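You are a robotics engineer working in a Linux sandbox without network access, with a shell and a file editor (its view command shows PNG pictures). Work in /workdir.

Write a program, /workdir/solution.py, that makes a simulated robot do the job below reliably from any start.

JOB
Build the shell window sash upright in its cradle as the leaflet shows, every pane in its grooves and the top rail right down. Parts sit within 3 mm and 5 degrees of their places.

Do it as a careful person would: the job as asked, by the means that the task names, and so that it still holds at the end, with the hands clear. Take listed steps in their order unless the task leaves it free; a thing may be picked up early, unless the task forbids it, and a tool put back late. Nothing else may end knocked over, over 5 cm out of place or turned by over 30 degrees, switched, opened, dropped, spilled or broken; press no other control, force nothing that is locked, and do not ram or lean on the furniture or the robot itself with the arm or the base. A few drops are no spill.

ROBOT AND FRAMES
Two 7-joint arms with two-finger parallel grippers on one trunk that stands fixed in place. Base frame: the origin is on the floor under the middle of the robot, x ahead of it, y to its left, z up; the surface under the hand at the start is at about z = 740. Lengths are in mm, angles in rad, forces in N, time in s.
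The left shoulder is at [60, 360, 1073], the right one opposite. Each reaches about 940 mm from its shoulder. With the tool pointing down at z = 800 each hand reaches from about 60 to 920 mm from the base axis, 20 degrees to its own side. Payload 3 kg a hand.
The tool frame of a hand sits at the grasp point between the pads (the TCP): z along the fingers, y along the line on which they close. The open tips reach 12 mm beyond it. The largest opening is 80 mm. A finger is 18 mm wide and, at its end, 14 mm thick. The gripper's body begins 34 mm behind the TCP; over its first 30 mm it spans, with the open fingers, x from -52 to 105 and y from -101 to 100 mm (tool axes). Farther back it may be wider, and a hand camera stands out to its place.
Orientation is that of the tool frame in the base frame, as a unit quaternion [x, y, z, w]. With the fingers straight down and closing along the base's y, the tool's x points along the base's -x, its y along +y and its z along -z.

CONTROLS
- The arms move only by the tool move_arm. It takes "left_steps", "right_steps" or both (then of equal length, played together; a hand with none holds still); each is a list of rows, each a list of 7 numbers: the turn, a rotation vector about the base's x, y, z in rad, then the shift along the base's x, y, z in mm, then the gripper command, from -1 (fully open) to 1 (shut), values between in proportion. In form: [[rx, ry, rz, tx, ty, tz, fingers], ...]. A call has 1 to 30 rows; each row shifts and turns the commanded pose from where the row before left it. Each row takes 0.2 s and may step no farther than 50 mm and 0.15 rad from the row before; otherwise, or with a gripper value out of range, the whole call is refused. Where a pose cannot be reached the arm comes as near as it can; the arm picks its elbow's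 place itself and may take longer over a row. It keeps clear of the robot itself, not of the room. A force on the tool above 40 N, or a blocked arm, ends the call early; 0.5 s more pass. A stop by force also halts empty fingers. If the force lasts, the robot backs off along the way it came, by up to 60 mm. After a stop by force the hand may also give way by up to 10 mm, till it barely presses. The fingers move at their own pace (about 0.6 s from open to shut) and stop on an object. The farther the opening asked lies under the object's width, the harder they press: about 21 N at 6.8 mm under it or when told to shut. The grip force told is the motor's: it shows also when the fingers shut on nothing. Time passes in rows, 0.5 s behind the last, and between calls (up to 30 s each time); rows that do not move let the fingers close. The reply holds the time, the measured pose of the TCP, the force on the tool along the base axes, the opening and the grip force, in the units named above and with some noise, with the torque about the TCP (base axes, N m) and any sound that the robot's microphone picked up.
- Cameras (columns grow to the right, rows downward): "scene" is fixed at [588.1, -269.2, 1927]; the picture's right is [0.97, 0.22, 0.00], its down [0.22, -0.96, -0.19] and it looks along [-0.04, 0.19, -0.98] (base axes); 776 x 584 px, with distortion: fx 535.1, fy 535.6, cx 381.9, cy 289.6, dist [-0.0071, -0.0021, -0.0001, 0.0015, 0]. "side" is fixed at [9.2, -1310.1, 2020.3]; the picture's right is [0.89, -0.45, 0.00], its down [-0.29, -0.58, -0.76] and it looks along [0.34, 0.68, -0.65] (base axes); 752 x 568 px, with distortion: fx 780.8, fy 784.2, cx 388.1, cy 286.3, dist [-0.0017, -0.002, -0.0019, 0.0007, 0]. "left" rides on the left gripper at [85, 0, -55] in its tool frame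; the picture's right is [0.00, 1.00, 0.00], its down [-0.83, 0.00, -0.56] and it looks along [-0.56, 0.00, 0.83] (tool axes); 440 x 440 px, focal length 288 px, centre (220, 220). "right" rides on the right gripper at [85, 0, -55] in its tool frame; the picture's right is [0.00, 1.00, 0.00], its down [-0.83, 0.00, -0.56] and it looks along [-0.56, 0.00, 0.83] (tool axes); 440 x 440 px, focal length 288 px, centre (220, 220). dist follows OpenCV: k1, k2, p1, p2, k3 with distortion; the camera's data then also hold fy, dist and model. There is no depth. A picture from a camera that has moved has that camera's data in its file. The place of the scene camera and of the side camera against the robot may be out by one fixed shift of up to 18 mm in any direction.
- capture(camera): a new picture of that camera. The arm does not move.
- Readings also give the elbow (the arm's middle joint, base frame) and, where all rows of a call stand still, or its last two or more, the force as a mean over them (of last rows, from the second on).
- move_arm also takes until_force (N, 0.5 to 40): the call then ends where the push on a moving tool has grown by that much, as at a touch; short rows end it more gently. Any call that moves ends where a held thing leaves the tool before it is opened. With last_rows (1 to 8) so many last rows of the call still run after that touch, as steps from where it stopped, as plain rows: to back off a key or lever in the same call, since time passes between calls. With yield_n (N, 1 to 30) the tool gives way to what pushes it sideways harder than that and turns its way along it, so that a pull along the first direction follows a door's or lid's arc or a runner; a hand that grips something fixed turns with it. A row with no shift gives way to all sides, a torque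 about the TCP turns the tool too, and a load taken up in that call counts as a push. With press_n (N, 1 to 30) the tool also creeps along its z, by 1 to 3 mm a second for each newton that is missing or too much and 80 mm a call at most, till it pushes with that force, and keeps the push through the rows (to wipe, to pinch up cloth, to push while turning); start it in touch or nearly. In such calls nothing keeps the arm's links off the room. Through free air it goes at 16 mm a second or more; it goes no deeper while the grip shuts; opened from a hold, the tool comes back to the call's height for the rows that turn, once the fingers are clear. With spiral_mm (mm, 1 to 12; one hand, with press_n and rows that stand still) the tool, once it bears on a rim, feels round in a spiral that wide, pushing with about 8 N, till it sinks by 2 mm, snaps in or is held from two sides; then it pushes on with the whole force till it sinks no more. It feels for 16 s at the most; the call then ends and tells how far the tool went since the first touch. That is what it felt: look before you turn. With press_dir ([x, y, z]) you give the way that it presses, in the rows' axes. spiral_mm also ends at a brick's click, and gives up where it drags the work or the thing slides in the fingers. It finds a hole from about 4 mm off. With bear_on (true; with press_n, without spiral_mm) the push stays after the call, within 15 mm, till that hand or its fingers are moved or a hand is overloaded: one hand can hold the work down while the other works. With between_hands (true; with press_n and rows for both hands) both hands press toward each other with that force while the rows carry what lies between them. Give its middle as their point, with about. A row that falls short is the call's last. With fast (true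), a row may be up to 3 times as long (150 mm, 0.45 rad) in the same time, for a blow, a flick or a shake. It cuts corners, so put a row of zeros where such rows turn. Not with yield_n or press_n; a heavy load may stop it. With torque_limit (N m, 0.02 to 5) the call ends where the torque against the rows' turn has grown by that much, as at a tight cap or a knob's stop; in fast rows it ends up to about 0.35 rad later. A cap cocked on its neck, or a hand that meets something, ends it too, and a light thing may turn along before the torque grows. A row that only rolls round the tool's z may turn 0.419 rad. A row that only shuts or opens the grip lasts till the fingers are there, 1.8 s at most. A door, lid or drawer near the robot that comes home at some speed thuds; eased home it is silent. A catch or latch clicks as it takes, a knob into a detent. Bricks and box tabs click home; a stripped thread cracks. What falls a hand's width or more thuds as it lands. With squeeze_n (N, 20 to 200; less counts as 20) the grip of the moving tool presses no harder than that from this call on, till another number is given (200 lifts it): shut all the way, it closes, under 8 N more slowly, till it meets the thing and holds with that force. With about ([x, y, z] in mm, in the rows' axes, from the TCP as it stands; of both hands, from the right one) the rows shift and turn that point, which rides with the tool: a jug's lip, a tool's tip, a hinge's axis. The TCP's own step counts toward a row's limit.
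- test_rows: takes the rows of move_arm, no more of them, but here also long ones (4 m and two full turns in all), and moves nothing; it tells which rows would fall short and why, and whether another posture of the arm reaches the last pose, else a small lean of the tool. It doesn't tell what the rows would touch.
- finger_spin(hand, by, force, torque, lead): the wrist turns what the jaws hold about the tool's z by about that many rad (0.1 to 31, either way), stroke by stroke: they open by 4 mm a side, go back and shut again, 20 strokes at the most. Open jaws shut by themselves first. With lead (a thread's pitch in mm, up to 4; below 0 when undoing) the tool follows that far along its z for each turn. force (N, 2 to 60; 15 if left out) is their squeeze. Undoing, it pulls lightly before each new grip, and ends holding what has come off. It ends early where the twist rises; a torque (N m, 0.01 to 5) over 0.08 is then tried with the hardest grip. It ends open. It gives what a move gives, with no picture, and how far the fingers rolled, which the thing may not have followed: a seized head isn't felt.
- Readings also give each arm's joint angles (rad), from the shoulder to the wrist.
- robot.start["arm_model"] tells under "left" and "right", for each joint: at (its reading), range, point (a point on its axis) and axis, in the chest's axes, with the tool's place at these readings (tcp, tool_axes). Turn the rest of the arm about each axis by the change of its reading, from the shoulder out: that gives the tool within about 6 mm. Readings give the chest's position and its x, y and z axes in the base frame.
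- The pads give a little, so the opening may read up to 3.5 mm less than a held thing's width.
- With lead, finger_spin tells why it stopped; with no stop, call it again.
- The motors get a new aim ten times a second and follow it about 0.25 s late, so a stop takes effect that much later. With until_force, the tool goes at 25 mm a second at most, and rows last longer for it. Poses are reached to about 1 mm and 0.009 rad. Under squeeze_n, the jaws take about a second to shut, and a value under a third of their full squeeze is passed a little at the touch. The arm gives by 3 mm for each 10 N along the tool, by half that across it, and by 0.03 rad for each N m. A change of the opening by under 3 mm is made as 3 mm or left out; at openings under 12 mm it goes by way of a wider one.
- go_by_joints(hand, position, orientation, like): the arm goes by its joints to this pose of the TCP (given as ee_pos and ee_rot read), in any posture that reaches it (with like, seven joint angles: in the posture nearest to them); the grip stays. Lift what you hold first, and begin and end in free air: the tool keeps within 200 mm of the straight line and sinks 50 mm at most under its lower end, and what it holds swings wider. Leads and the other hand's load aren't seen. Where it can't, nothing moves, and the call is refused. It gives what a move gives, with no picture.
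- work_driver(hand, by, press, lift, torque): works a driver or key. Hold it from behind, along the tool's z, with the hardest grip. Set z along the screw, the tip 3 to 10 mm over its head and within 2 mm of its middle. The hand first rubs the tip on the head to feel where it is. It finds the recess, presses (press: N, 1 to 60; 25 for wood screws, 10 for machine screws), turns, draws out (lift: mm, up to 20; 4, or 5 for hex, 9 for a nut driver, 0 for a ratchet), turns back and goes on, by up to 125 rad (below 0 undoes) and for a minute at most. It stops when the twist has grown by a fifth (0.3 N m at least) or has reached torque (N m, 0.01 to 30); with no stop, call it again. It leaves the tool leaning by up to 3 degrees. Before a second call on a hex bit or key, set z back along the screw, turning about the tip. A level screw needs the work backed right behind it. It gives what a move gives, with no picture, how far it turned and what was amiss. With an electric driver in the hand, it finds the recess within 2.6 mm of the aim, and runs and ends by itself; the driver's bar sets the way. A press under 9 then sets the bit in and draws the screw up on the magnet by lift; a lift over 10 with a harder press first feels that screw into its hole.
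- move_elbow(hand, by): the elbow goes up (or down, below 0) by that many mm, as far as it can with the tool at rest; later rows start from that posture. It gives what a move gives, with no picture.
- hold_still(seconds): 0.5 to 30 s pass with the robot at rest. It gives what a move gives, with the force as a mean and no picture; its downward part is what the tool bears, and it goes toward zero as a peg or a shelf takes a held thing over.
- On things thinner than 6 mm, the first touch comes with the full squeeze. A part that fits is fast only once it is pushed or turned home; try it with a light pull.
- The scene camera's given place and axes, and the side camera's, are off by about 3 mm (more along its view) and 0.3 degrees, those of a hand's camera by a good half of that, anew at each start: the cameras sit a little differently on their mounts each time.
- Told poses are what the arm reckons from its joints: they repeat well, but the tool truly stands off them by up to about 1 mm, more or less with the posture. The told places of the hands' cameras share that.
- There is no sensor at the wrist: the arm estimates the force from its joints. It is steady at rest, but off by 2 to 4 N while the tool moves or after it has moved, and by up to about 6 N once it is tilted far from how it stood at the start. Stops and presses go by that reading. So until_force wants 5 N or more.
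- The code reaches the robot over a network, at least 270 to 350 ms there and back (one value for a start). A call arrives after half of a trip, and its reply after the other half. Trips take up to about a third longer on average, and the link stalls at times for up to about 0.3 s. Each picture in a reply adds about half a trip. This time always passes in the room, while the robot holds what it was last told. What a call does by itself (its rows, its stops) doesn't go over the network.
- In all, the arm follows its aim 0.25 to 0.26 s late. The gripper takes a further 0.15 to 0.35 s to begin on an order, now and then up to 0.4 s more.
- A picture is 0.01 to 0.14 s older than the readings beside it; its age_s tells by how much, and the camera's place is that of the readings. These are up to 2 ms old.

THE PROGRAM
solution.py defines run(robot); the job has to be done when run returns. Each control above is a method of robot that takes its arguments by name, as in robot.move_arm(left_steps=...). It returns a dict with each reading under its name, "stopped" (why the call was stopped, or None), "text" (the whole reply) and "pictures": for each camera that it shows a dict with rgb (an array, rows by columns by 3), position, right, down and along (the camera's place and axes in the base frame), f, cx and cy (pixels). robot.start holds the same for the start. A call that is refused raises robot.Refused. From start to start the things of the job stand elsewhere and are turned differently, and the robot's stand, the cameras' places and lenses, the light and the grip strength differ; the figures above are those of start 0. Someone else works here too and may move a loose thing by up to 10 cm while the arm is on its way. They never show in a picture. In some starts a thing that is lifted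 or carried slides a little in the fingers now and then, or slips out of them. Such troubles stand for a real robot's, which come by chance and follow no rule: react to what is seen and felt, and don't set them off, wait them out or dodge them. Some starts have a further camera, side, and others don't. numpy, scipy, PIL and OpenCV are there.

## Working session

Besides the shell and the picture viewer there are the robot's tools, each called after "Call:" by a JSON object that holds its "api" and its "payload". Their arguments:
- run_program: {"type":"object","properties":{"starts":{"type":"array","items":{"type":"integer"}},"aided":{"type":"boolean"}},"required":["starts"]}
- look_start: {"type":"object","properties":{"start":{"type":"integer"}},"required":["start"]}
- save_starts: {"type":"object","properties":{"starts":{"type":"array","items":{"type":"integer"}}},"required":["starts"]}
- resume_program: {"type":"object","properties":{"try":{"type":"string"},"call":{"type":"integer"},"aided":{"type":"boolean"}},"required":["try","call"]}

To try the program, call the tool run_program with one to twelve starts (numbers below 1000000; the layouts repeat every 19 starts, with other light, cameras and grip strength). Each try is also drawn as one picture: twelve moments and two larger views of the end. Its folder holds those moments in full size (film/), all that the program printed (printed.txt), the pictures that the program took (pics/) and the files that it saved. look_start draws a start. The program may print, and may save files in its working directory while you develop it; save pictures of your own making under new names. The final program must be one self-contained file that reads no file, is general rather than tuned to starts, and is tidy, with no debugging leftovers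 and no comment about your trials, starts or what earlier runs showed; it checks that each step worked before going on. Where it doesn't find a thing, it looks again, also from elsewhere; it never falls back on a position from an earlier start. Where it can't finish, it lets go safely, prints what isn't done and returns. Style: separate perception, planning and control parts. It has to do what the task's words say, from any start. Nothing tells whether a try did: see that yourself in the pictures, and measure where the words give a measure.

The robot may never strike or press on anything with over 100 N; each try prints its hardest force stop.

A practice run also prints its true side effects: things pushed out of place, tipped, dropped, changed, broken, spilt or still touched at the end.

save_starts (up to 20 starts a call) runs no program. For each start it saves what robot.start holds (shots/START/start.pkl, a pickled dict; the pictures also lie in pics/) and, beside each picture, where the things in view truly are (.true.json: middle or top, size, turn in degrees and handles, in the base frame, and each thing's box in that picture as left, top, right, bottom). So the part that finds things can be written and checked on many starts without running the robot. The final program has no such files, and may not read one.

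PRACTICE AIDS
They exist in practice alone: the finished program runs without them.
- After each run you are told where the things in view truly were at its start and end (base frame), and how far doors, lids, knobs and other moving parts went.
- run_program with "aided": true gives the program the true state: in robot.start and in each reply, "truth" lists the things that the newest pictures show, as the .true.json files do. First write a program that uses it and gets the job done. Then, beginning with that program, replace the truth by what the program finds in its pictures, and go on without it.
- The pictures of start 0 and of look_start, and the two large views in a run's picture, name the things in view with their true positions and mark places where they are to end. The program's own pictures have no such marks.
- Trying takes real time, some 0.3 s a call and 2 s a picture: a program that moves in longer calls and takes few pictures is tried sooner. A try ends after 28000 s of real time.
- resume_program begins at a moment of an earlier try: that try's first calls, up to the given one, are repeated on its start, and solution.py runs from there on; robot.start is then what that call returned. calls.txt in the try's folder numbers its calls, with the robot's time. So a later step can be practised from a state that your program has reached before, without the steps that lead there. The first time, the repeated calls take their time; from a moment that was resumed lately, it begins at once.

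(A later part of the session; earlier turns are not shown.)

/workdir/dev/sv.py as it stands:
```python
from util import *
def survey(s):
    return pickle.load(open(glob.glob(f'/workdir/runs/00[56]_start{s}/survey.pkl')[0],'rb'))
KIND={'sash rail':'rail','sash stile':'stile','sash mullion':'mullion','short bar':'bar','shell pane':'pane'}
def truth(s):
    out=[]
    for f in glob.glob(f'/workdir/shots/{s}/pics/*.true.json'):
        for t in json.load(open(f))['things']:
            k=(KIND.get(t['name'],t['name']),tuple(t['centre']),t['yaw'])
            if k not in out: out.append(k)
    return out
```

```bash
cd /workdir; cat src/00_head.py src/10_geometry.py src/20_fit.py
```

```text
"""Builds the shell window sash in its cradle.

The order is the leaflet's: bottom rail, stiles, mullions, lower panes, short
bars, upper panes, top rail.  Lengths are in mm, angles in rad, and a pose is
a 4 x 4 matrix.  The parts of the file:

  geometry    poses, and the shapes of the parts and of the hand
  perception  finds things in pictures and fits their shapes to edges
  planning    arm kinematics, clearance, grips and paths
  control     moves the arms and works through the job, checking each step
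"""
import collections
import functools
import itertools

import cv2
import numpy as np
from scipy.spatial import ConvexHull, cKDTree
from scipy.spatial.transform import Rotation


# =============================================================================
# Geometry
# =============================================================================

TABLE = 740.0
SIGNS = (-1, 1)
deg = np.radians
norm = np.linalg.norm


def shift(x=0.0, y=0.0, z=0.0):
    pose = np.eye(4)
    pose[:3, 3] = x, y, z
    return pose


def turn(x=0.0, y=0.0, z=0.0):
    """The pose that turns by this rotation vector."""
    pose = np.eye(4)
    pose[:3, :3] = cv2.Rodrigues(np.array([x, y, z], float))[0]
    return pose


def twist(six):
    return shift(*six[:3]) @ turn(*six[3:])


def inverse(pose):
    back = np.eye(4)
    back[:3, :3] = pose[:3, :3].T
    back[:3, 3] = -pose[:3, :3].T @ pose[:3, 3]
    return back


def apply(pose, points):
    return np.asarray(points, float) @ pose[:3, :3].T + pose[:3, 3]


def rotvec(matrix):
    return cv2.Rodrigues(np.ascontiguousarray(matrix[:3, :3]))[0].ravel()


def difference(pose, other):
    """Shift and turn from one pose to the other, in the first one's axes."""
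    step = inverse(pose) @ other
    return np.r_[step[:3, 3], rotvec(step)]


def heading(pose):
    return np.arctan2(pose[1, 0], pose[0, 0])


def wrap(angle):
    return (angle + np.pi) % (2 * np.pi) - np.pi


def roll_of(pose):
    return np.arctan2(pose[2, 1], pose[2, 2])


def spot_of(pose):
    """The level pose on the table under a pose."""
    return shift(*pose[:2, 3], TABLE) @ turn(z=heading(pose))


def moved_to(pose, x=None, y=None, z=None):
    pose = pose.copy()
    pose[:3, 3] = [old if new is None else new for old, new in zip(pose[:3, 3], (x, y, z))]
    return pose


def raised(pose, by):
    return shift(z=by) @ pose


DOWN = np.diag([-1.0, 1.0, -1.0, 1.0])
HALF_TURN = turn(z=np.pi)


def corners(xs, ys, zs):
    return np.array(list(itertools.product(xs, ys, zs)), float)


def box(x, y, z):
    return corners((-x, x), (-y, y), (-z, z))


def chain(points):
    return list(zip(points[:-1], points[1:]))


def ring(points):
    return chain(list(points) + [points[0]])


def rectangle(xs, ys, z):
    return ring([(xs[0], ys[0], z), (xs[1], ys[0], z), (xs[1], ys[1], z), (xs[0], ys[1], z)])


def mirrored(things, axes):
    """The point lists together with their mirror images along the named axes."""
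    things = [np.array(thing, float) for thing in things]
    for name in axes:
        flip = np.array([-1.0 if name == axis else 1.0 for axis in "xyz"])
        things += [thing * flip for thing in things]
    return things


def box_edges(xs, ys, zs):
    posts = [((x, y, zs[0]), (x, y, zs[1])) for x in xs for y in ys]
    return rectangle(xs, ys, zs[0]) + rectangle(xs, ys, zs[1]) + posts


class Shape:
    """A thing as convex solids (its bulk) and line segments (its visible edges)."""

    def __init__(self, solids, edges=(), spacing=1.2):
        self.solids = [np.array(solid, float) for solid in solids]
        self.planes = [np.unique(ConvexHull(solid).equations.round(6), axis=0) for solid in self.solids]
        self.corners = np.vstack(self.solids)
        self.low, self.high = self.corners.min(0), self.corners.max(0)
        points, tangents = [np.zeros((0, 3))], [np.zeros((0, 3))]
        for start, end in np.array(edges, float):
            length = norm(end - start)
            count = max(1, int(length / spacing))
            points.append(start + np.outer((np.arange(count) + 0.5) / count, end - start))
            tangents.append(np.tile((end - start) / length, (count, 1)))
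        self.points, self.tangents = np.vstack(points), np.vstack(tangents)

    @classmethod
    def joined(cls, members):
        """One shape made of several (shape, pose)."""
        whole = cls([apply(pose, solid) for shape, pose in members for solid in shape.solids])
        whole.points = np.vstack([apply(pose, shape.points) for shape, pose in members])
        whole.tangents = np.vstack([shape.tangents @ pose[:3, :3].T for shape, pose in members])
        return whole

    def skin(self):
        """Points spread over the surface, finer on a small thing than on a large one."""
        spacing = np.clip(np.sort(self.high - self.low)[1] / 20, 4.0, 12.0)
        points = []
        for solid in self.solids:
            for a, b, c in solid[ConvexHull(solid).simplices]:
                for u in np.linspace(0, 1, int(max(norm(b - a), norm(c - a)) / spacing * 1.5) + 2):
                    count = int(u * norm(c - b) / spacing * 1.5) + 2
                    points.append(np.linspace(a + u * (b - a), a + u * (c - a), count))
        points = np.vstack([self.corners] + points)
        return points[np.unique(np.floor(points / spacing), axis=0, return_index=True)[1]]

    def laid(self, floor, roll):
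        """The shape's pose when it is rolled about its x and set on a floor frame."""
        return floor @ shift(z=-apply(turn(x=roll), self.corners)[:, 2].min()) @ turn(x=roll)

    def distance(self, points):
        """About how far points, given in the shape's frame, lie outside it."""
        return np.min([(p[:, :3] @ points.T + p[:, 3:]).max(0) for p in self.planes], axis=0)

    def hides(self, eye, points):
        """Which of the points lie behind the shape as seen from the eye."""
        hidden = np.zeros(len(points), bool)
        rays = points - eye
        for planes in self.planes:
            height = planes[:, :3] @ eye + planes[:, 3] + 0.08
            slope = rays @ planes[:, :3].T
            slope[np.abs(slope) < 1e-9] = 1e-9
            meet = -height / slope
            enter = np.where(slope < 0, meet, 0).max(1)
            leave = np.where(slope > 0, meet, 1).min(1)
            hidden |= np.maximum(enter, 0) < np.minimum(leave, 1)
        return hidden


# A wooden part's frame: x along it, y across its grooves, z out of a grooved face.
RAIL_HALF = (176.0, 13.0, 14.0)
UPRIGHT_HALF = 93.5
SHOULDER = 66.4
PANE_HALF = 33.0
SLOTS = (-157.0, -76.0, 0.0, 76.0, 157.0)


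def rail_shape(mullion=76.0, stile=157.0, short=4.7, long=9.7, across=6.1, mouth=2.55):
    x, y, z = RAIL_HALF
    stops = [short, mullion - short, mullion + short, stile - long, stile + long, x]
    edges = [((0, y, z), (x, y, z)), ((x, y, 0), (x, y, z)), ((x, mouth, z), (x, y, z))]
    edges += [((a, mouth, z), (b, mouth, z)) for a, b in zip(stops[::2], stops[1::2])]
    edges += [((a, across, z), (b, across, z)) for a, b in zip([0] + stops[1:-1:2], stops[::2])]
    edges += [((a, mouth, z), (a, across, z)) for a in stops[:-1]]
    return Shape([box(x, y, z)], mirrored(edges, "xyz"), 1.5)


def upright_shape(y, z, tenon_z, grooves, tenon_y=6.05, taper=6.0, lead=2.4, groove=1.6, flare=3.7):
    neck, tip_y, tip_z = UPRIGHT_HALF - taper, tenon_y - lead, tenon_z - lead
    edges = chain([(0, y, z), (SHOULDER, y, z), (SHOULDER, y, 0)])
    edges += chain([(SHOULDER, tenon_y, tenon_z), (neck, tenon_y, tenon_z), (UPRIGHT_HALF, tip_y, tip_z)])
    edges += chain([(UPRIGHT_HALF, 0, tip_z), (UPRIGHT_HALF, tip_y, tip_z), (UPRIGHT_HALF, tip_y, 0)])
    grooved = chain([(0, groove, z), (SHOULDER - 7, groove, z), (SHOULDER, flare, z), (SHOULDER, y, z)])
    plain = [((SHOULDER, 0, -z), (SHOULDER, y, -z))]
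    faces = mirrored(grooved, "xyz") if grooves == 2 else mirrored(grooved + plain, "xy")
    core = np.vstack([box(neck, tenon_y, tenon_z), box(UPRIGHT_HALF, tip_y, tip_z)])
    return Shape([box(SHOULDER, y, z), core], mirrored(edges, "xyz") + faces)


def bar_shape(x=29.7, y=10.0, z=7.0, mouth=2.6):
    edges = chain([(0, y, z), (x, y, z), (x, y, 0)]) + chain([(0, mouth, z), (x, mouth, z), (x, y, z)])
    return Shape([box(x, y, z), box(32.6, 1.0, 3.5)], mirrored(edges, "xyz"), 0.9)


def pane_shape(half, y=0.0, clip=1.6):
    """A pane's frame: x and z along its edges, y out of its face.  Only from close by does it show two outlines."""
    outline = np.array([(0, y, half), (half - clip, y, half), (half, y, half - clip), (half, y, 0)])
    return Shape([np.vstack(mirrored([outline + (0, 0.05, 0)], "xyz"))], mirrored(chain(outline), "xyz" if y else "xz"))


def cradle_shape(x=198.5, y=42.5, floor=15.0, top=35.0, stop=176.6, cheek=115.4, gap=13.3, outer=30.0, lead=3.0):
    """The cradle's frame: on the table under its middle, x along it."""
    edges = chain([(0, y, floor), (x, y, floor), (x, 0, floor)]) + chain([(0, y, 0), (x, y, 0), (x, 0, 0)])
    edges += [((x, y, 0), (x, y, floor))]
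    edges += chain([(x, 0, top), (x, outer, top), (stop + lead, outer, top), (stop + lead, 0, top)])
    edges += rectangle((cheek, stop), (gap + lead, outer), top)
    edges += chain([(x, outer, top), (x, outer, floor), (cheek, outer, floor), (cheek, outer, top)])
    edges += chain([(cheek, outer, floor), (cheek, gap, floor), (cheek, gap, top - 5), (stop, gap, top - 5)])
    cheeks = np.vstack([corners((cheek, stop), (gap, outer), (floor, top - 5)),
                        corners((cheek, stop), (gap + lead, outer), (top,))])
    ends = np.vstack([corners((stop, x), (-outer, outer), (floor, top - 5)),
                      corners((stop + lead, x), (-outer, outer), (top,))])
    solids = [corners((-x, x), (-y, y), (0, floor))] + mirrored([cheeks], "xy") + mirrored([ends], "x")
    return Shape(solids, mirrored(edges, "xy"), 1.5)


def rack_shape(x=91.0, y=106.5, top=22.3):
    """The rack's frame: on the table under its middle, x along its slots."""
    spans = (-x, x), (-y, y), (0, top)
    return Shape([corners(*spans)], box_edges(*spans), 2.0)


def leaflet_shape(y=210.0, foot=195.0, lean=149.0, low=9.0, top=268.0):
    """The leaflet's frame: on the table under the middle of its lower edge, x away from the robot."""
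    board = [(0, -y, low), (0, y, low), (lean, y, top), (lean, -y, top)]
    solids = [np.vstack([board, np.add(board, (4, 0, -2))]), corners((0, foot), (-y, y), (0, 4))]
    return Shape(solids, ring(board), 4.0)


SHAPES = {
    "rail": rail_shape(),
    "stile": upright_shape(13.0, 13.0, 9.7, grooves=1),
    "mullion": upright_shape(10.0, 8.0, 4.7, grooves=2),
    "bar": bar_shape(),
    "pane": pane_shape(PANE_HALF + 0.3),
    "cradle": cradle_shape(),
    "rack": rack_shape(),
    "leaflet": leaflet_shape(),
    "margin": Shape([corners((-900, -600), (-380, 330), (0, 50))]),
}
TABLE_END = Shape([box(0.01, 0.01, 0.01)], [((-110, 0, 0), (110, 0, 0))], 3.0)
PANE_CLOSE_UP = pane_shape(PANE_HALF - 0.2, 0.6)
PANE_IN_GLARE = pane_shape(PANE_HALF + 1.3)  # a bright thing looks larger than it is
RACK_SLOTS = [shift(x, y, 6.0 + PANE_HALF) for x in (-44, 44) for y in (-84, -28, 28, 84)]


class Thing:
    """A part or a fixture, where it is believed to be."""

    def __init__(self, kind, pose):
        self.kind, self.shape, self.pose = kind, SHAPES[kind], pose

    @property
    def centre(self):
        return self.pose[:3, 3]

    @property
    def top(self):
        return apply(self.pose, self.shape.corners)[:, 2].max()

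    @property
    def floor(self):
        """The frame that a lying part rests on: under its middle, x along it, y level."""
        frame = moved_to(spot_of(self.pose) @ turn(y=-np.arcsin(self.pose[2, 0])), *self.centre)
        return frame @ shift(z=apply(inverse(frame) @ self.pose, self.shape.corners)[:, 2].min())

    @property
    def flat(self):
        """The nearest pose in which the part lies flat on the table."""
        return self.shape.laid(spot_of(self.pose), np.round(roll_of(self.pose) / deg(90)) * deg(90))

    @property
    def lies_flat(self):
        return np.abs(apply(self.pose, self.shape.corners) - apply(self.flat, self.shape.corners)).max() < 2.5

    @property
    def on_its_side(self):
        return abs(self.flat[2, 2]) < 0.5

    @property
    def racked(self):
        """Whether it is a pane that stands upright, as it only does in a slot."""
        return self.kind == "pane" and abs(self.pose[2, 1]) < 0.1

    @property
    def fallen(self):
        return self.kind == "pane" and not self.racked


def facing_out(pane):
    """A fallen pane's pose with its z toward the edge to take it by: the highest, or else the leftmost."""
    return max((pane @ turn(y=deg(by)) for by in (0, 90, 180, 270)), key=lambda pose: pose[2, 2] + 0.3 * pose[1, 2])


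def screens_of(things, but=None):
    return [(thing.shape, thing.pose) for thing in things if thing is not but]


def finger_solids(opening):
    """Both fingers in the tool frame, a little oversized."""
    inner = opening / 2
    tip = np.vstack([corners((-9.5, 9.5), (inner, inner + 14), (-5.5, 10)),
                     corners((-7.5, 7.5), (inner, inner + 14), (12.2,))])
    stem = np.vstack([corners((-10, 10), (inner + 6, inner + 14), (-5,)),
                      corners((-11, 11), (inner + 12, inner + 27), (-16, -36))])
    root = corners((-11, 11), (inner, inner + 27), (-21, -36))
    return mirrored([tip, stem, root], "y")


@functools.lru_cache(maxsize=None)
def fingers_shape(opening):
    return Shape(finger_solids(opening))


@functools.lru_cache(maxsize=None)
def hand_shape(opening):
    """The gripper with its fingers, its camera and the wrist behind it, in the tool frame."""
    body = np.vstack([corners((-22, 22), (-101, 101), (-34,)), corners((-33, 33), (-103, 103), (-90, -100))])
    plug = corners((-53, -27), (-17, 17), (-76, -37))
    camera = [(x, y, z) for x, z in ((73, -61), (97, -45), (113, -66), (88, -81)) for y in (-15, 15)]
    bracket = [(x, y, z) for x, z in ((85, -64), (90, -78), (30, -97), (30, -84)) for y in (-12, 12)]
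    flange = corners((-35, 35), (-92, 102), (-100, -152))
    housing = [(54 * np.cos(a), 54 * np.sin(a), z) for a in np.arange(8) * np.pi / 4 + np.pi / 8 for z in (-100, -292)]
    return Shape(finger_solids(opening) + [body, plug, camera, bracket, flange, housing])

# =============================================================================
# Perception: pictures and the fitting of shapes to their edges
# =============================================================================

CAMERA_IN_TOOL = shift(85, 0, -55) @ turn(y=-np.arctan2(0.5607, 0.828)) @ turn(z=np.pi / 2)


class View:
    """A picture, the pose of its camera, and what stands in front of the lens."""

    def __init__(self, picture, mount=np.eye(4), opening=None):
        told = np.eye(4)
        told[:3] = np.column_stack([picture[key] for key in ("right", "down", "along", "position")])
        told[:3, :3] = Rotation.from_matrix(told[:3, :3]).as_matrix()
        self.pose = told @ mount
        self.tool = told @ inverse(CAMERA_IN_TOOL)
        self.focal = np.array([picture["f"], picture.get("fy", picture["f"])])
        self.centre = np.array([picture["cx"], picture["cy"]]) - 0.5
        self.rgb = picture["rgb"].astype(np.float32)
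        self.smooth = cv2.GaussianBlur(self.rgb, (0, 0), 0.6)
        self.size = np.array(self.rgb.shape[1::-1])
        self.screens = [] if opening is None else [(fingers_shape(round(opening)), self.tool)]

    @property
    def eye(self):
        return self.pose[:3, 3]

    def move(self, correction):
        """Corrects the camera's pose, and with it that of the hand that bears it."""
        self.screens = [(shape, correction @ pose if pose is self.tool else pose) for shape, pose in self.screens]
        self.pose, self.tool = correction @ self.pose, correction @ self.tool

    def project(self, points):
        local = apply(inverse(self.pose), points)
        return local[..., :2] / np.maximum(local[..., 2:], 1.0) * self.focal + self.centre

    def rays(self, pixels):
        flat = (np.asarray(pixels, float) - self.centre) / self.focal
        return np.concatenate([flat, np.ones_like(flat[..., :1])], -1) @ self.pose[:3, :3].T

    def on_level(self, pixels, z):
        rays = self.rays(pixels)
        return self.eye + rays * ((z - self.eye[2]) / np.minimum(rays[..., 2:], -1e-3))

    def sees(self, points, screens=(), border=3):
        """Which points are in the picture and behind none of the (shape, pose) screens."""
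        pixels = self.project(points)
        seen = ((pixels > border) & (pixels < self.size - 1 - border)).all(1)
        seen &= (points - self.eye) @ self.pose[:3, 2] > 10
        for shape, pose in list(screens) + self.screens:
            if seen.any():
                back = inverse(pose)
                seen[seen] = ~shape.hides(apply(back, self.eye), apply(back, points[seen]))
        return seen

    def clear(self, screens=()):
        """An image that is 0 on the screens and along the border, and rises to 1 off them."""
        mask = np.ones(self.rgb.shape[:2], np.uint8)
        for shape, pose in list(screens) + self.screens:
            for solid in shape.solids:
                solid = apply(pose, solid)
                if ((solid - self.eye) @ self.pose[:3, 2]).max() > 10:
                    outline = np.clip(self.project(solid), -20000, 20000).astype(np.int32)
                    cv2.fillConvexPoly(mask, cv2.convexHull(outline), 0)
        mask[[0, -1]] = mask[:, [0, -1]] = 0
        return np.clip((cv2.distanceTransform(mask, cv2.DIST_L2, 3) - 3) / 20, 0, 1)

    def sample(self, image, pixels):
        pixels = pixels.astype(np.float32)
        return cv2.remap(image, pixels[..., 0], pixels[..., 1], cv2.INTER_LINEAR, borderMode=cv2.BORDER_REPLICATE)


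class Probes:
    """Short scans across the edges that a shape at a pose should show in a view."""

    STEP = 0.5

    def __init__(self, shape, pose, view, screens, reach):
        points = apply(pose, shape.points)
        keep = np.flatnonzero(view.sees(points, [(shape, pose)] + list(screens)))
        pixels = view.project(points[keep])
        along = view.project(points[keep] + 0.2 * shape.tangents[keep] @ pose[:3, :3].T) - pixels
        along /= norm(along, axis=1, keepdims=True) + 1e-9
        normals = along[:, ::-1] * (1, -1)
        chosen = self.uncrowded(pixels, normals)
        self.local, self.pixels, self.normals = shape.points[keep][chosen], pixels[chosen], normals[chosen]
        self.count = len(chosen)
        self.offsets = np.arange(-reach, reach + 0.01, self.STEP)
        self.slopes = np.zeros((self.count, 6))
        self.strength = np.zeros((self.count, len(self.offsets)), np.float32)
        if self.count:
            for axis, size in enumerate((0.1, 0.1, 0.1, 0.001, 0.001, 0.001)):
                moved = view.project(apply(pose @ twist(np.eye(6)[axis] * size), self.local))
                self.slopes[:, axis] = ((moved - self.pixels) * self.normals).sum(1) / size
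            self.strength = self.scan(view, along[chosen])

    @staticmethod
    def uncrowded(pixels, normals):
        """Spread out probes that have no second edge running close beside them."""
        if not len(pixels):
            return np.zeros(0, int)
        first, second = cKDTree(pixels).query_pairs(3.0, output_type="ndarray").T
        gap = np.abs(((pixels[first] - pixels[second]) * normals[first]).sum(1))
        close = (gap > 0.8) & (gap < 2.2) & (np.abs((normals[first] * normals[second]).sum(1)) > 0.9)
        free = np.setdiff1d(np.arange(len(pixels)), np.r_[first[close], second[close]])
        return free[np.unique((pixels[free] / 2.5).astype(int), axis=0, return_index=True)[1]]

    def scan(self, view, along):
        """The relative change of colour across the edge, at each offset."""
        steps = np.arange(-2, len(self.offsets) + 2) * self.STEP + self.offsets[0]
        line = self.pixels[:, None] + steps[:, None] * self.normals[:, None]
        colour = sum(view.sample(view.smooth, line + side * along[:, None]) for side in (-1.2, 0, 1.2)) / 3
        change = norm(colour[:, 3:-1] - colour[:, 1:-3], axis=2)
        return change / (0.25 * cv2.blur(colour.mean(2), (9, 1))[:, 2:-2] + 25)


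class Fit:
    """Where a shape was found, and how well the pictures bear that out.

    count      the number of probes
    support    the share of them that lie on an edge
    crosswise  the same for the edges that run across the shape's length
    clarity    the support with faint edges counting less
    """

    def __init__(self, pose, count=0, support=0.0, crosswise=0.0, clarity=0.0):
        self.pose, self.count, self.support, self.crosswise, self.clarity = pose, count, support, crosswise, clarity

    @property
    def merit(self):
        return self.support * self.count ** 0.3

    def good(self, support=0.55, count=25):
        return self.support >= support and self.count >= count and self.crosswise > 0.4


def edge_peaks(strength):
    """Edge candidates along the scans: their weights and their sub-step offsets."""
    left, middle, right = strength[:, :-2], strength[:, 1:-1], strength[:, 2:]
    nearby = cv2.dilate(strength, np.ones((1, 11), np.uint8))[:, 1:-1]
    peak = (middle > left) & (middle >= right) & (middle > 0.055) & (middle > 0.4 * nearby)
    weight = np.where(peak, middle / (middle + 0.12), 0).astype(np.float32)
    fraction = np.where(peak, 0.5 * (left - right) / np.minimum(left - 2 * middle + right, -1e-6), 0)
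    return np.pad(weight, ((0, 0), (1, 1))), np.pad(fraction, ((0, 0), (1, 1)))


def best_shift(slopes, weight, sigma):
    """Searches, coarse to fine, for the change of pose that puts most probes on edges."""
    rng = np.random.default_rng(0)
    some = rng.permutation(len(slopes))[:400]
    slopes, weight = slopes[some], weight[some]
    middle, rows = weight.shape[1] // 2, np.arange(len(some))
    pixel = 1 / (np.sqrt((slopes ** 2).mean(0)) + 1e-6)
    tries = np.vstack([np.zeros(6), rng.normal(size=(3000, 6)) * sigma * 1.3])
    for blur in (2.5, 1.6, 1.0, 0.7):
        taps = np.exp(-0.5 * (np.arange(-12, 13) * Probes.STEP / blur) ** 2)
        padded = np.pad(weight, ((0, 0), (12, 12)))
        field = np.max([tap * padded[:, k:k + weight.shape[1]] for k, tap in enumerate(taps)], axis=0)
        index = np.clip(np.rint(tries @ slopes.T / Probes.STEP).astype(int) + middle, 0, 2 * middle)
        score = field[rows, index].mean(1) - 0.002 * ((tries / (sigma + 1e-9)) ** 2).sum(1)
        best = tries[np.argsort(-score)[:60]]
        jitter = rng.normal(size=(1200, 6)) * np.minimum(0.5 * sigma, 0.5 * blur * pixel)
        tries = np.vstack([best, np.repeat(best, 20, axis=0) + jitter])
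    return best[0]


def match_edges(probes):
    """The offset of the nearest edge at each probe, and its weight (0 for none)."""
    weight, fraction = edge_peaks(np.vstack([p.strength for p in probes]))
    offsets = probes[0].offsets
    pick = (weight * np.exp(-0.5 * (offsets / 1.3) ** 2)).argmax(1)
    rows = np.arange(len(pick))
    return offsets[pick] + fraction[rows, pick] * Probes.STEP, weight[rows, pick]


def fit_shape(shape, guess, sigma, views, screens=(), search=True):
    """Fits a shape to edges.  sigma: how far off the guess may be, in its own axes (mm, degrees)."""
    sigma = np.r_[sigma[:3], deg(sigma[3:])].astype(float)

    def probe(pose, reach):
        return [Probes(shape, pose, view, screens, reach) for view in views]

    pose = guess
    probes = probe(pose, 3)
    if sum(p.count for p in probes) < 8:
        return Fit(guess)
    if search:
        swing = np.sqrt(((np.vstack([p.slopes for p in probes]) * sigma) ** 2).sum(1))
        probes = probe(pose, int(np.clip(3 * np.percentile(swing, 90), 4, 45)))
        weight = edge_peaks(np.vstack([p.strength for p in probes]))[0]
        pose = pose @ twist(best_shift(np.vstack([p.slopes for p in probes]), weight, sigma))
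    prior = np.diag(1 / (sigma + 1e-6) ** 2)
    for scale in (1.2, 0.8, 0.6, 0.5, 0.5):
        probes = probe(pose, 4)
        slopes = np.vstack([p.slopes for p in probes])
        if len(slopes) < 8:
            return Fit(guess)
        miss, weight = match_edges(probes)
        trust = 0.5 * weight / (1 + (miss / scale) ** 2) ** 2
        normal = slopes.T @ (slopes * trust[:, None]) + prior
        pose = pose @ twist(np.linalg.solve(normal, slopes.T @ (trust * miss) - prior @ difference(guess, pose)))
    miss, lengthwise = np.where(weight > 0, np.abs(miss), np.inf), np.abs(slopes[:, 0])
    across = (miss < np.maximum(0.9, 1.5 * lengthwise))[lengthwise > 0.3 * norm(slopes[:, :3], axis=1)]
    on_edge = miss < 0.9
    return Fit(pose, len(miss), on_edge.mean(), (across.sum() + 2) / (len(across) + 3), np.mean(on_edge * weight ** 2))


def fit_along(shape, guess, sigma, views, screens):
    """Fits a wooden part.  Its long edges match wherever it is slid along itself, so in doubt that is tried."""
    fit = fit_shape(shape, guess, sigma, views, screens)
    if fit.support > 0.5 and fit.crosswise < 0.75:
        slid = [fit_shape(shape, fit.pose @ shift(x), np.r_[3, np.minimum(sigma[1:], 1)], views, screens)
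                for by in np.arange(8, 0.5 * shape.high[0], 8) for x in (by, -by)]
        best = max(slid, key=lambda one: one.support + 0.3 * one.crosswise)
        if best.support > fit.support + 0.03 and best.crosswise > max(fit.crosswise + 0.15, 0.7):
            return best
    return fit
```

```bash
cd /workdir; cat src/21_find.py src/22_track.py
```

```text
def camera_mount(picture, opening):
    """How a hand's camera sits off its told place, from where it sees the open fingers."""
    edges = np.array([
        [(10.86, 13.03, -4.01), (10.95, 12.88, 7.99)], [(11.03, 7.99, -3.99), (10.74, 8.02, 8.01)],
        [(7.78, 8.8, 11.0), (7.77, 12.5, 10.94)], [(7.65, 1.01, 10.75), (7.9, 7.5, 10.87)],
        [(-8.75, 0.51, -5.01), (-8.85, 6.5, -5.13)], [(8.0, 6.68, -6.84), (-8.0, 6.75, -6.75)],
        [(10.78, 13.99, -6.22), (11.81, 18.44, -14.23)], [(-6.73, 6.61, -6.33), (-7.14, 11.95, -16.35)],
        [(11.53, 5.72, -6.42), (11.6, 12.35, -16.42)]])
    fingers = Shape([box(0.01, 0.01, 0.01)], mirrored(edges + (0, opening / 2, 0), "y"), 0.7)
    view = View(picture)
    fit = fit_shape(fingers, view.tool, (2, 2, 2, 0.15, 0.15, 0.15), [view])
    return inverse(CAMERA_IN_TOOL) @ inverse(fit.pose) @ view.tool @ CAMERA_IN_TOOL if fit.good() else np.eye(4)


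# =============================================================================
# Perception: finding things on the table
# =============================================================================

WORK_AREA = (250.0, -720.0), (1020.0, 720.0)
CLEAR_RACK = 0.38
GROOVE_DIP = 0.9


def warmth(rgb):
    """High on the sash's wood, against the table and the grey fixtures."""
    return np.log(np.maximum(rgb[..., 0] - 0.6 * rgb[..., 1] - 0.4 * rgb[..., 2], 0) + 8)


def paleness(rgb):
    """High on the grey fixtures and the leaflet, against the table and the wood."""
    return np.log(np.maximum(rgb[..., 2] - 0.45 * rgb[..., 0], 0) + 8)


def colours(view, points):
    return view.sample(view.smooth, view.project(points)[None])[0]


def box_pairs(x, y):
    """Points just inside a rectangle's outline, and their partners just outside it."""
    inset = min(0.5 * y, 7.0)
    along = np.linspace(-1, 1, int(np.clip(x / 11, 4, 10))) * (x - 8)
    across = np.linspace(-1, 1, 3) * (y - inset)
    inner = [(a, s * (y - inset)) for a in along for s in SIGNS] + [(s * (x - 7), a) for a in across for s in SIGNS]
    outer = [(a, s * (y + 8)) for a in along for s in SIGNS] + [(s * (x + 8), a) for a in across for s in SIGNS]
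    return np.array([inner, outer])


class Chart:
    """One measure of colour from several views, laid onto a level plane."""

    CELL = 3.0

    def __init__(self, views, measure, area, z, screens=()):
        self.low = np.array(area[0], float)
        xs, ys = (np.arange(a, b, self.CELL) for a, b in zip(*area))
        self.points = np.stack([*np.meshgrid(xs, ys, indexing="ij"), np.full((len(xs), len(ys)), z)], -1)
        total, weight = np.zeros((2, len(xs), len(ys)))
        for view in views:
            rays, pixels = self.points - view.eye, view.project(self.points)
            trust = view.sample(view.clear(screens), pixels) * (rays @ view.pose[:3, 2] > 20)
            trust *= (rays[..., 2] / norm(rays, axis=2)) ** 6 * (view.focal[0] / rays[..., 2]) ** 4
            total += trust * view.sample(measure(cv2.GaussianBlur(view.rgb, (0, 0), 1.0)), pixels)
            weight += trust
        self.value = np.where(weight > 1e-5, total / (weight + 1e-12), np.nan).astype(np.float32)

    def blank(self, thing, margin=4.0):
        """Forgets what lies within a thing's outline."""
        cells = (apply(thing.pose, thing.shape.corners)[:, 1::-1] - self.low[::-1]) / self.CELL
        outline = cv2.convexHull(np.rint(cells).astype(np.int32))
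        mask = np.zeros(self.value.shape, np.uint8)
        cv2.fillConvexPoly(mask, outline, 1)
        cv2.polylines(mask, [outline], True, 1, int(2 * margin / self.CELL) + 1)
        self.value[mask > 0] = np.nan

    def outlines(self, pairs, headings, contrast, least=0.35):
        """Level poses at which the inner points of the pairs outshine the outer ones, best first."""
        pad = int(norm(pairs, axis=2).max() / self.CELL) + 2
        padded = np.pad(self.value / contrast, pad, constant_values=np.nan)
        rows, columns = self.value.shape
        best, best_heading = np.zeros((2, rows, columns), np.float32)
        for angle in headings:
            cells = np.rint(pairs @ turn(z=angle)[:2, :2].T / self.CELL).astype(int) + pad
            score = np.zeros_like(best)
            for (i, j), (k, m) in zip(*cells):
                step = padded[i:i + rows, j:j + columns] - padded[k:k + rows, m:m + columns]
                cv2.patchNaNs(step, 0.1)
                score += np.tanh(step)
            best_heading[score > best] = angle
            best = np.maximum(best, score)
        peaks = np.argwhere((best >= cv2.dilate(best, np.ones((7, 7), np.uint8))) & (best > least * pairs.shape[1]))
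        peaks = sorted(map(tuple, peaks), key=lambda cell: -best[cell])
        return [shift(*self.points[cell][:2], TABLE) @ turn(z=float(best_heading[cell])) for cell in peaks]


def level_sigma(pose, slide, spin, lift=0.5):
    """The sigma of a thing that rests on one face: it slides and spins only."""
    up = np.abs(pose[2, :3]) > 0.7
    return np.r_[np.where(up, lift, slide), np.where(up, spin, 0.1)]


def fit_rack(guess, slots, pane, views, screens, reach):
    """Fits the rack with panes in these slots.  Its grain shows faint edges everywhere, so the clearest fit wins."""
    shape = Shape.joined([(SHAPES["rack"], np.eye(4))] + [(pane, slot) for slot in slots])
    guesses = [guess @ shift(y=by) for by in np.arange(-reach, reach + 1, 7)]
    fits = [fit_shape(shape, one, (3, 3, 0.7, 0.25, 0.25, 1), views, screens) for one in guesses]
    return max(fits, key=lambda fit: fit.clarity)


def find_rack(views, slots, known, like=0.0):
    """The best fit of the rack, which looks the same either way round, with a heading near the given one."""
    chart = Chart(views, paleness, WORK_AREA, TABLE + 13)
    for thing in known:
        chart.blank(thing)
    guesses = chart.outlines(box_pairs(90, 106), like + deg(np.arange(-90, 90, 3)), 0.4)[:3]
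    fits = [fit_rack(guess, slots, SHAPES["pane"], views, screens_of(known), 21) for guess in guesses]
    return max(fits, key=lambda fit: fit.clarity * (fit.count > 100), default=Fit(None))


def find_fixtures(views):
    """The leaflet, the cradle and the full rack, as far as they are found."""
    chart = Chart(views, paleness, WORK_AREA, TABLE + 13)
    edge = np.linspace(-195, 195, 10)
    leaflet = np.array([[(9, y) for y in edge] + [(x, s * 198) for x in (8, 16, 24) for s in SIGNS],
                        [(-10, y) for y in edge] + [(x, s * 232) for x in (8, 16, 24) for s in SIGNS]])
    found = {}
    for kind, pairs, headings, contrast in (("leaflet", leaflet, np.arange(-20, 21, 2), 1.5),
                                            ("cradle", box_pairs(198, 42), np.arange(60, 121, 2), 0.4)):
        screens = screens_of(found.values())
        guesses = chart.outlines(pairs, deg(headings), contrast)[:3]
        fits = [fit_shape(SHAPES[kind], guess, level_sigma(guess, 5, 1.5), views, screens) for guess in guesses]
        fit = max(fits, key=lambda one: one.support, default=None)
        if fit and fit.good(0.35):
            found[kind] = Thing(kind, spot_of(fit.pose))
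            chart.blank(found[kind])
    fit = find_rack(views, RACK_SLOTS, list(found.values()))
    if fit.clarity > CLEAR_RACK:
        found["rack"] = Thing("rack", spot_of(fit.pose))
    return found


def find_table_end(view, start, screens):
    """The y of the table's left end: the first clear, straight edge left of a point; infinite if there is none."""
    guesses = [shift(*start) @ shift(y=by) for by in range(0, 500, 10)]
    fits = [fit_shape(TABLE_END, guess, (0, 4, 0, 0, 0, 1), [view], screens) for guess in guesses]
    least = max(0.4, 0.8 * max(fit.clarity for fit in fits if fit.count > 25 or not fit.clarity))
    return next((fit.pose[1, 3] for fit in fits if fit.count > 25 and fit.clarity > least), np.inf)


def groove_dip(shape, pose, views, screens):
    """How bright a part is along the middle of its z face, against the rest of that face; None if no view shows it."""
    along, dips = np.linspace(-1, 1, 30) * 0.85 * min(shape.high[0], 65), []
    points = apply(pose, corners(along, np.linspace(-6, 6, 13), shape.high[2:]))
    for view in views:
        seen = view.sees(points, [(shape, pose)] + screens).reshape(30, 13).all(1)
        pixels = view.project(points).reshape(30, 13, 2)
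        if seen.sum() > 8 and norm(pixels[15, 0] - pixels[15, -1]) > 5:
            profile = np.median(view.sample(view.smooth[..., 0], pixels)[seen], axis=0)
            dips.append(profile[3:-3].min() / min(profile[:4].max(), profile[-4:].max()))
    return min(dips, default=None)


def turned_to_groove(stile, view, screens):
    """The pose of a stile that lies on its side, from whether the flank in view has the groove."""
    for flank, other in itertools.permutations((stile.pose, stile.pose @ turn(x=np.pi))):
        dip = groove_dip(stile.shape, flank, [view], screens)
        if dip is not None:
            return flank if dip < GROOVE_DIP else other
    return None


def refit(part, views, screens, slide):
    """Fits a lying part near its pose, as level if it lies flat on the table and else as lying anyhow."""
    spin = np.degrees(0.4 * slide / part.shape.high[0]) + 1
    sigma = level_sigma(part.pose, slide, spin) if part.lies_flat else (slide, slide, slide, 8, spin + 1, spin + 1)
    if part.kind == "pane":
        fits = [fit_shape(shape, part.pose, sigma, views, screens) for shape in (part.shape, PANE_IN_GLARE)]
        return max(fits, key=lambda fit: fit.clarity)
    return fit_along(part.shape, part.pose, sigma, views, screens)


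def fit_lying(kind, floor, views, screens):
    """Fits a wooden part as lying on a floor frame, with a groove up or else any other face."""
    def rolled(roll):
        return refit(Thing(kind, SHAPES[kind].laid(floor, deg(roll))), views, screens, 4.0)

    fit = rolled(0)
    if (groove_dip(SHAPES[kind], fit.pose, views, screens) or 0) < GROOVE_DIP:
        return fit
    return max(rolled(180) if kind == "stile" else fit, rolled(90), key=lambda one: one.support)


def support_under(spot, half, things):
    """The floor frame on which a part over this spot would come to rest, given what lies there."""
    points = apply(inverse(spot), np.vstack([apply(thing.pose, thing.shape.skin) for thing in things]))
    along, up = np.vstack([points[(np.abs(points) < (*half, 75)).all(1), ::2], (-half[0], 0), (half[0], 0)]).T
    slopes = np.linspace(-1, 1, 101)
    heights = (up - np.outer(slopes, along)).max(1)
    return spot @ shift(z=heights.min()) @ turn(y=-np.arctan(slopes[heights.argmin()]))


def overlaps(pose, other, half):
    along, across = np.abs((pose[:2, 3] - other[:2, 3]) @ turn(z=heading(other))[:2, :2])
    return along < 1.5 * half[0] and across < 14


def has_room(part, things):
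    """Whether a part's pose keeps its axis out of the things."""
    axis = apply(part.pose, np.outer(np.linspace(-0.9, 0.9, 25), part.shape.high * (1, 0, 0)))
    return all(thing.shape.distance(apply(inverse(thing.pose), axis)).min() > 3 for thing in things)


def tall_screens(things):
    return screens_of(thing for thing in things if thing.top > TABLE + 60)


def find_wood(views, wanted, known, level=17.0):
    """Finds wooden parts of the wanted kinds (a list, with repeats) whose tops are about that far above the table.
    Returns each with the support of its fit."""
    wanted, found, raised_up = list(wanted), {}, level > 20
    chart = Chart(views, warmth, WORK_AREA, TABLE + level, tall_screens(known))
    for thing in known:
        if thing.top <= TABLE + 60 and not (raised_up and thing.kind in ("cradle", "rack")):
            chart.blank(thing, 0 if thing.kind in ("cradle", "rack") else 4)
    for kinds, half, step in ((("rail",), (176, 13), 2), (("stile", "mullion"), (93, 11), 4), (("bar",), (30, 10), 12)):
        if not set(kinds) & set(wanted):
            continue
        tried, fits, most = [], [], sum(map(wanted.count, kinds)) + 2
        for spot in chart.outlines(box_pairs(*half), deg(np.arange(0, 180, step)), 0.6):
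            if len(tried) < most and not any(overlaps(spot, other, half) for other in tried):
                tried.append(spot)
                floor = support_under(spot, half, known) if raised_up else spot
                screens = screens_of([*known, *found])
                fits += [(kind, fit_lying(kind, floor, views, screens)) for kind in kinds if kind in wanted]
        for kind, fit in sorted(fits, key=lambda pair: -pair[1].support):
            part = Thing(kind, fit.pose)
            if kind in wanted and fit.good(0.55, 20) and has_room(part, [*known, *found]):
                wanted.remove(kind)
                found[part] = fit.support
                chart.blank(part)
    return found


def outshines(pane, view, screens, end):
    """Along how much of its outline a pane at this pose is paler than what lies round it on the table."""
    side = np.array([[(along, 0, PANE_HALF + by) for along in np.linspace(-27, 27, 10)] for by in (-4, 5)])
    inner, outer = np.concatenate([apply(pane @ turn(y=deg(by)), side) for by in (0, 90, 180, 270)], axis=1)
    seen = view.sees(inner, screens) & view.sees(outer, screens) & (outer[:, 1] < end - 3)
    return np.sum(seen & (paleness(colours(view, inner)) > paleness(colours(view, outer)) + 0.2)) / max(seen.sum(), 18)


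def is_fallen_pane(pose, views, things, end):
    """Whether a pose is one in which a pane could lie, on the table or against a thing, and a view shows one there."""
    pane = Thing("pane", pose)
    points = apply(pose, pane.shape.skin)
    gap = min(thing.shape.distance(apply(inverse(thing.pose), points)).min() for thing in things)
    rests = (pane.lies_flat or gap < 7) and points[:, 2].min() > TABLE - 6
    apart = all(norm(thing.centre - pane.centre) > 22 for thing in things if thing.kind == "pane")
    return rests and apart and any(outshines(pose, view, screens_of(things), end) > 0.8 for view in views)


def find_panes(views, count, known, end):
    """Finds up to that many fallen panes, flat or leaning.  Returns each with the support of its fit."""
    found, shape = {}, SHAPES["pane"]
    chart = Chart(views, paleness, WORK_AREA, TABLE + 10, tall_screens(known))
    for spot in chart.outlines(box_pairs(PANE_HALF - 3, PANE_HALF - 3), deg(np.arange(0, 90, 10)), 0.4)[:count + 5]:
        if len(found) < count:
            screens, near = screens_of([*known, *found]), [view for view in views if view.sees(spot[None, :3, 3])[0]]
            guesses = [shape.laid(spot, deg(90)), shape.laid(support_under(spot, (20, 20), known), deg(90))]
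            guesses += [shape.laid(spot @ turn(z=deg(by)), deg(roll))
                        for by in (0, 90, 180, 270) for roll in (72, 54, 36)]
            fits = [refit(Thing("pane", guess), near, screens, 5.0) for guess in guesses]
            for fit in sorted(fits, key=lambda one: -one.clarity - 0.1 * (one is fits[0])):
                if fit.good(0.6, 25) and is_fallen_pane(fit.pose, near, [*known, *found], end):
                    found[Thing("pane", facing_out(fit.pose))] = fit.support
                    break
    return found


# =============================================================================
# Perception: a closer look at things whose place is about known
# =============================================================================

def fit_held(part, guess, tool, views, screens):
    """Fits a part in a hand, which can only have slid and turned between the flat pads."""
    across = np.abs(guess[:3, :3].T @ tool[:3, 1]) > 0.7

    def fit(pose, slide, some):
        sigma = np.r_[np.where(across, 1.0, slide), np.where(across, 0.8 * slide, 0.4)]
        return (fit_shape if part.kind == "pane" else fit_along)(part.shape, pose, sigma, some, screens)

    near = fit(guess, 2.0, views)
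    fits = [near, fit(fit(guess, 7.0, views[:1]).pose, 1.5, views)]
    if max(one.support for one in fits) < 0.8:
        fits += [fit(tool @ turn(y=by) @ inverse(tool) @ guess, 3.0, views) for by in deg([-7, 7, -14, 14, -22, 22])]
    # A pane's outline is faint against the leaflet, so it takes more to believe that it has slid.
    return max(fits, key=lambda one: one.merit * (1.2 if one is near and part.kind == "pane" else 1.0))


def fit_in_slot(pane, views, screens, slide):
    """Fits a pane that has dropped back into its slot, where it may have come to rest on a corner."""
    guesses = [raised(pane.pose, PANE_HALF * (np.cos(lean) + abs(np.sin(lean)) - 1)) @ turn(y=lean)
               for lean in deg(np.arange(-40, 41, 8))]
    return max((fit_shape(pane.shape, guess, (slide, 0.5, slide, 0.5, 4, 0.3), views, screens) for guess in guesses),
               key=lambda fit: fit.merit)


def align_view(view, sash, pose, screens):
    """Sets a view's camera right against the sash.  Tells whether that worked."""
    fit = fit_shape(sash, pose, (1.5, 1.5, 1.5, 0.15, 0.15, 0.2), [view], screens)
    if fit.good(0.5, 80):
        view.move(pose @ inverse(fit.pose))
    return fit.good(0.5, 80)


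def likeness(part, pose, view, screens, wood):
    """How much of a pane's or a bar's face, were it at the pose, has its colour.  wood: the sash's colour."""
    if part.kind == "pane":
        points = corners(np.linspace(-20, 20, 9), (0,), np.linspace(-23, 23, 16))
    else:
        front = np.sign(apply(inverse(pose), view.eye)[1])
        section = [(10, z) for z in np.linspace(-6, 6, 7)] + [(7, 7), (4, 7)]
        points = [(x, front * y, z) for x in np.linspace(-25, 25, 14) for y, z in section]
    points = apply(pose, points)
    points = points[view.sees(points, screens)]
    if len(points) < 30:
        return 0.0
    if part.kind == "bar":
        return np.mean(warmth(colours(view, points)) > warmth(wood) - 0.35)
    above, below = (paleness(colours(view, points + (0, 0, by))) for by in (2.5, -2.5))
    return np.mean((np.minimum(above, below) > paleness(wood) + 0.45) & (np.abs(above - below) < 0.2))


def height_by_colour(part, most, view, screens, wood):
    """About how far a pane or a bar stands above its place; None if it is not seen on the way there."""
    heights = np.arange(0, most, 2.0)
    shares = np.array([likeness(part, raised(part.pose, by), view, screens, wood) for by in heights])
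    if shares.max() < 0.75:
        return None
    first = np.argmax(shares >= 0.75)
    return heights[first + (0 if part.kind == "pane" else shares[first:first + 4].argmax())]


def height_by_edges(part, heights, view, screens):
    """How far the highest end of a wooden part stands above its place; None if it is at none of the heights."""
    up, across = np.abs(part.pose[2, :3]) > 0.7, np.arange(3) == 1
    sigma = np.r_[np.where(up, 5.0 if up[0] else 2.5, 0.6), np.where(across, 1.0, 0.2)]
    best = None
    for by in heights:
        fit = fit_shape(part.shape, raised(part.pose, by), sigma, [view], screens)
        best = fit if best is None or fit.merit > best.merit else best
        if best.good(0.75, 12):
            break
    if not best.good(0.55, 12):
        return None
    return (apply(best.pose, part.shape.corners) - apply(part.pose, part.shape.corners))[:, 2].max()


def height_above(part, most, view, things):
    """How far a built part stands above its place; None if it is not seen on the way there."""
    screens = screens_of(things, part)
    if part.kind not in ("pane", "bar"):
        return height_by_edges(part, np.arange(0, most, 8.0), view, screens)
    frame = np.vstack([apply(thing.pose, thing.shape.skin) for thing in things
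                       if thing.kind in ("stile", "mullion") and thing.top > TABLE + 100])
    frame = frame[view.sees(frame, screens)]
    if not len(frame):
        return None
    height = height_by_colour(part, most, view, screens, np.median(colours(view, frame), axis=0))
    if height is None or part.kind == "pane":
        return height
    closer = height_by_edges(part, [height], view, screens)
    return height if closer is None or abs(closer - height) > 5 else closer
```

```bash
cd /workdir/dev; (time OMP_NUM_THREADS=1 timeout 550 python p1.py f 0 1 2) 2>&1 | tail -60
```

```text
0 15s/9 bl:l0c3 >rail[337. 175.]:r0c6 >mullion[ 372. -350.]:r20c11 s1:r45c1 s2:l39c3 m1:r45c1 m2:r45c1 m3:r45c3^10 l1:r0c0^70 l2:l0c0^70 l3:l0c0^70 l4:l0c0^70 s1:l0c1^53 s2:l0c1^53 s3:r0c1^53 >bar[442.   0.]:l10c3 s4:l0c0^53 u1:l0c0 u2:l0c0 u3:l0c0 u4:l0c2 tl:r0c0
1 16s/6 bl:l0c3 >rail[388.  86.]:l0c0 DRAGmullion[ 798. -102.]:r15c0 s1:r45c1 s2:l48c5 m1:r45c5 m2:r33c4^6 >mullion[ 563. -299.]:r0c8 m3:r45c3^10 l1:l0c0^70 l2:l0c0^70 l3:l0c1^70 l4:l0c0^70 s1:l0c1^53 s2:l0c1^53 >bar[493.  51.]:l20c7 s3:r0c0^53 >bar[493.  51.]:r0c4 s4:r0c0^53 u1:l0c1 u2:l0c0 u3:l0c1 u4:l0c0 tl:r0c0
2 9s/2 bl:l0c3 >rail[338. -36.]:l0c9 >bar[443.  -1.]:r0c0 >bar[ 408. -106.]:l10c6 s1:r45c4 s2:l39c4 m1:r45c1 m2:r45c1 >mullion[ 513. -351.]:r10c2 m3:r45c3^10 l1:l0c0^70 l2:l0c0^70 l3:l0c0^70 l4:l0c0^70 s1:r0c1^53 s2:l0c0^53 s3:r0c0^53 >bar[443.  -1.]:l10c7 s4:r0c0^53 u1:l0c0 u2:l0c0 u3:l0c0 u4:l0c0 tl:l0c0

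real	0m41.127s
user	0m40.313s
sys	0m0.768s
```

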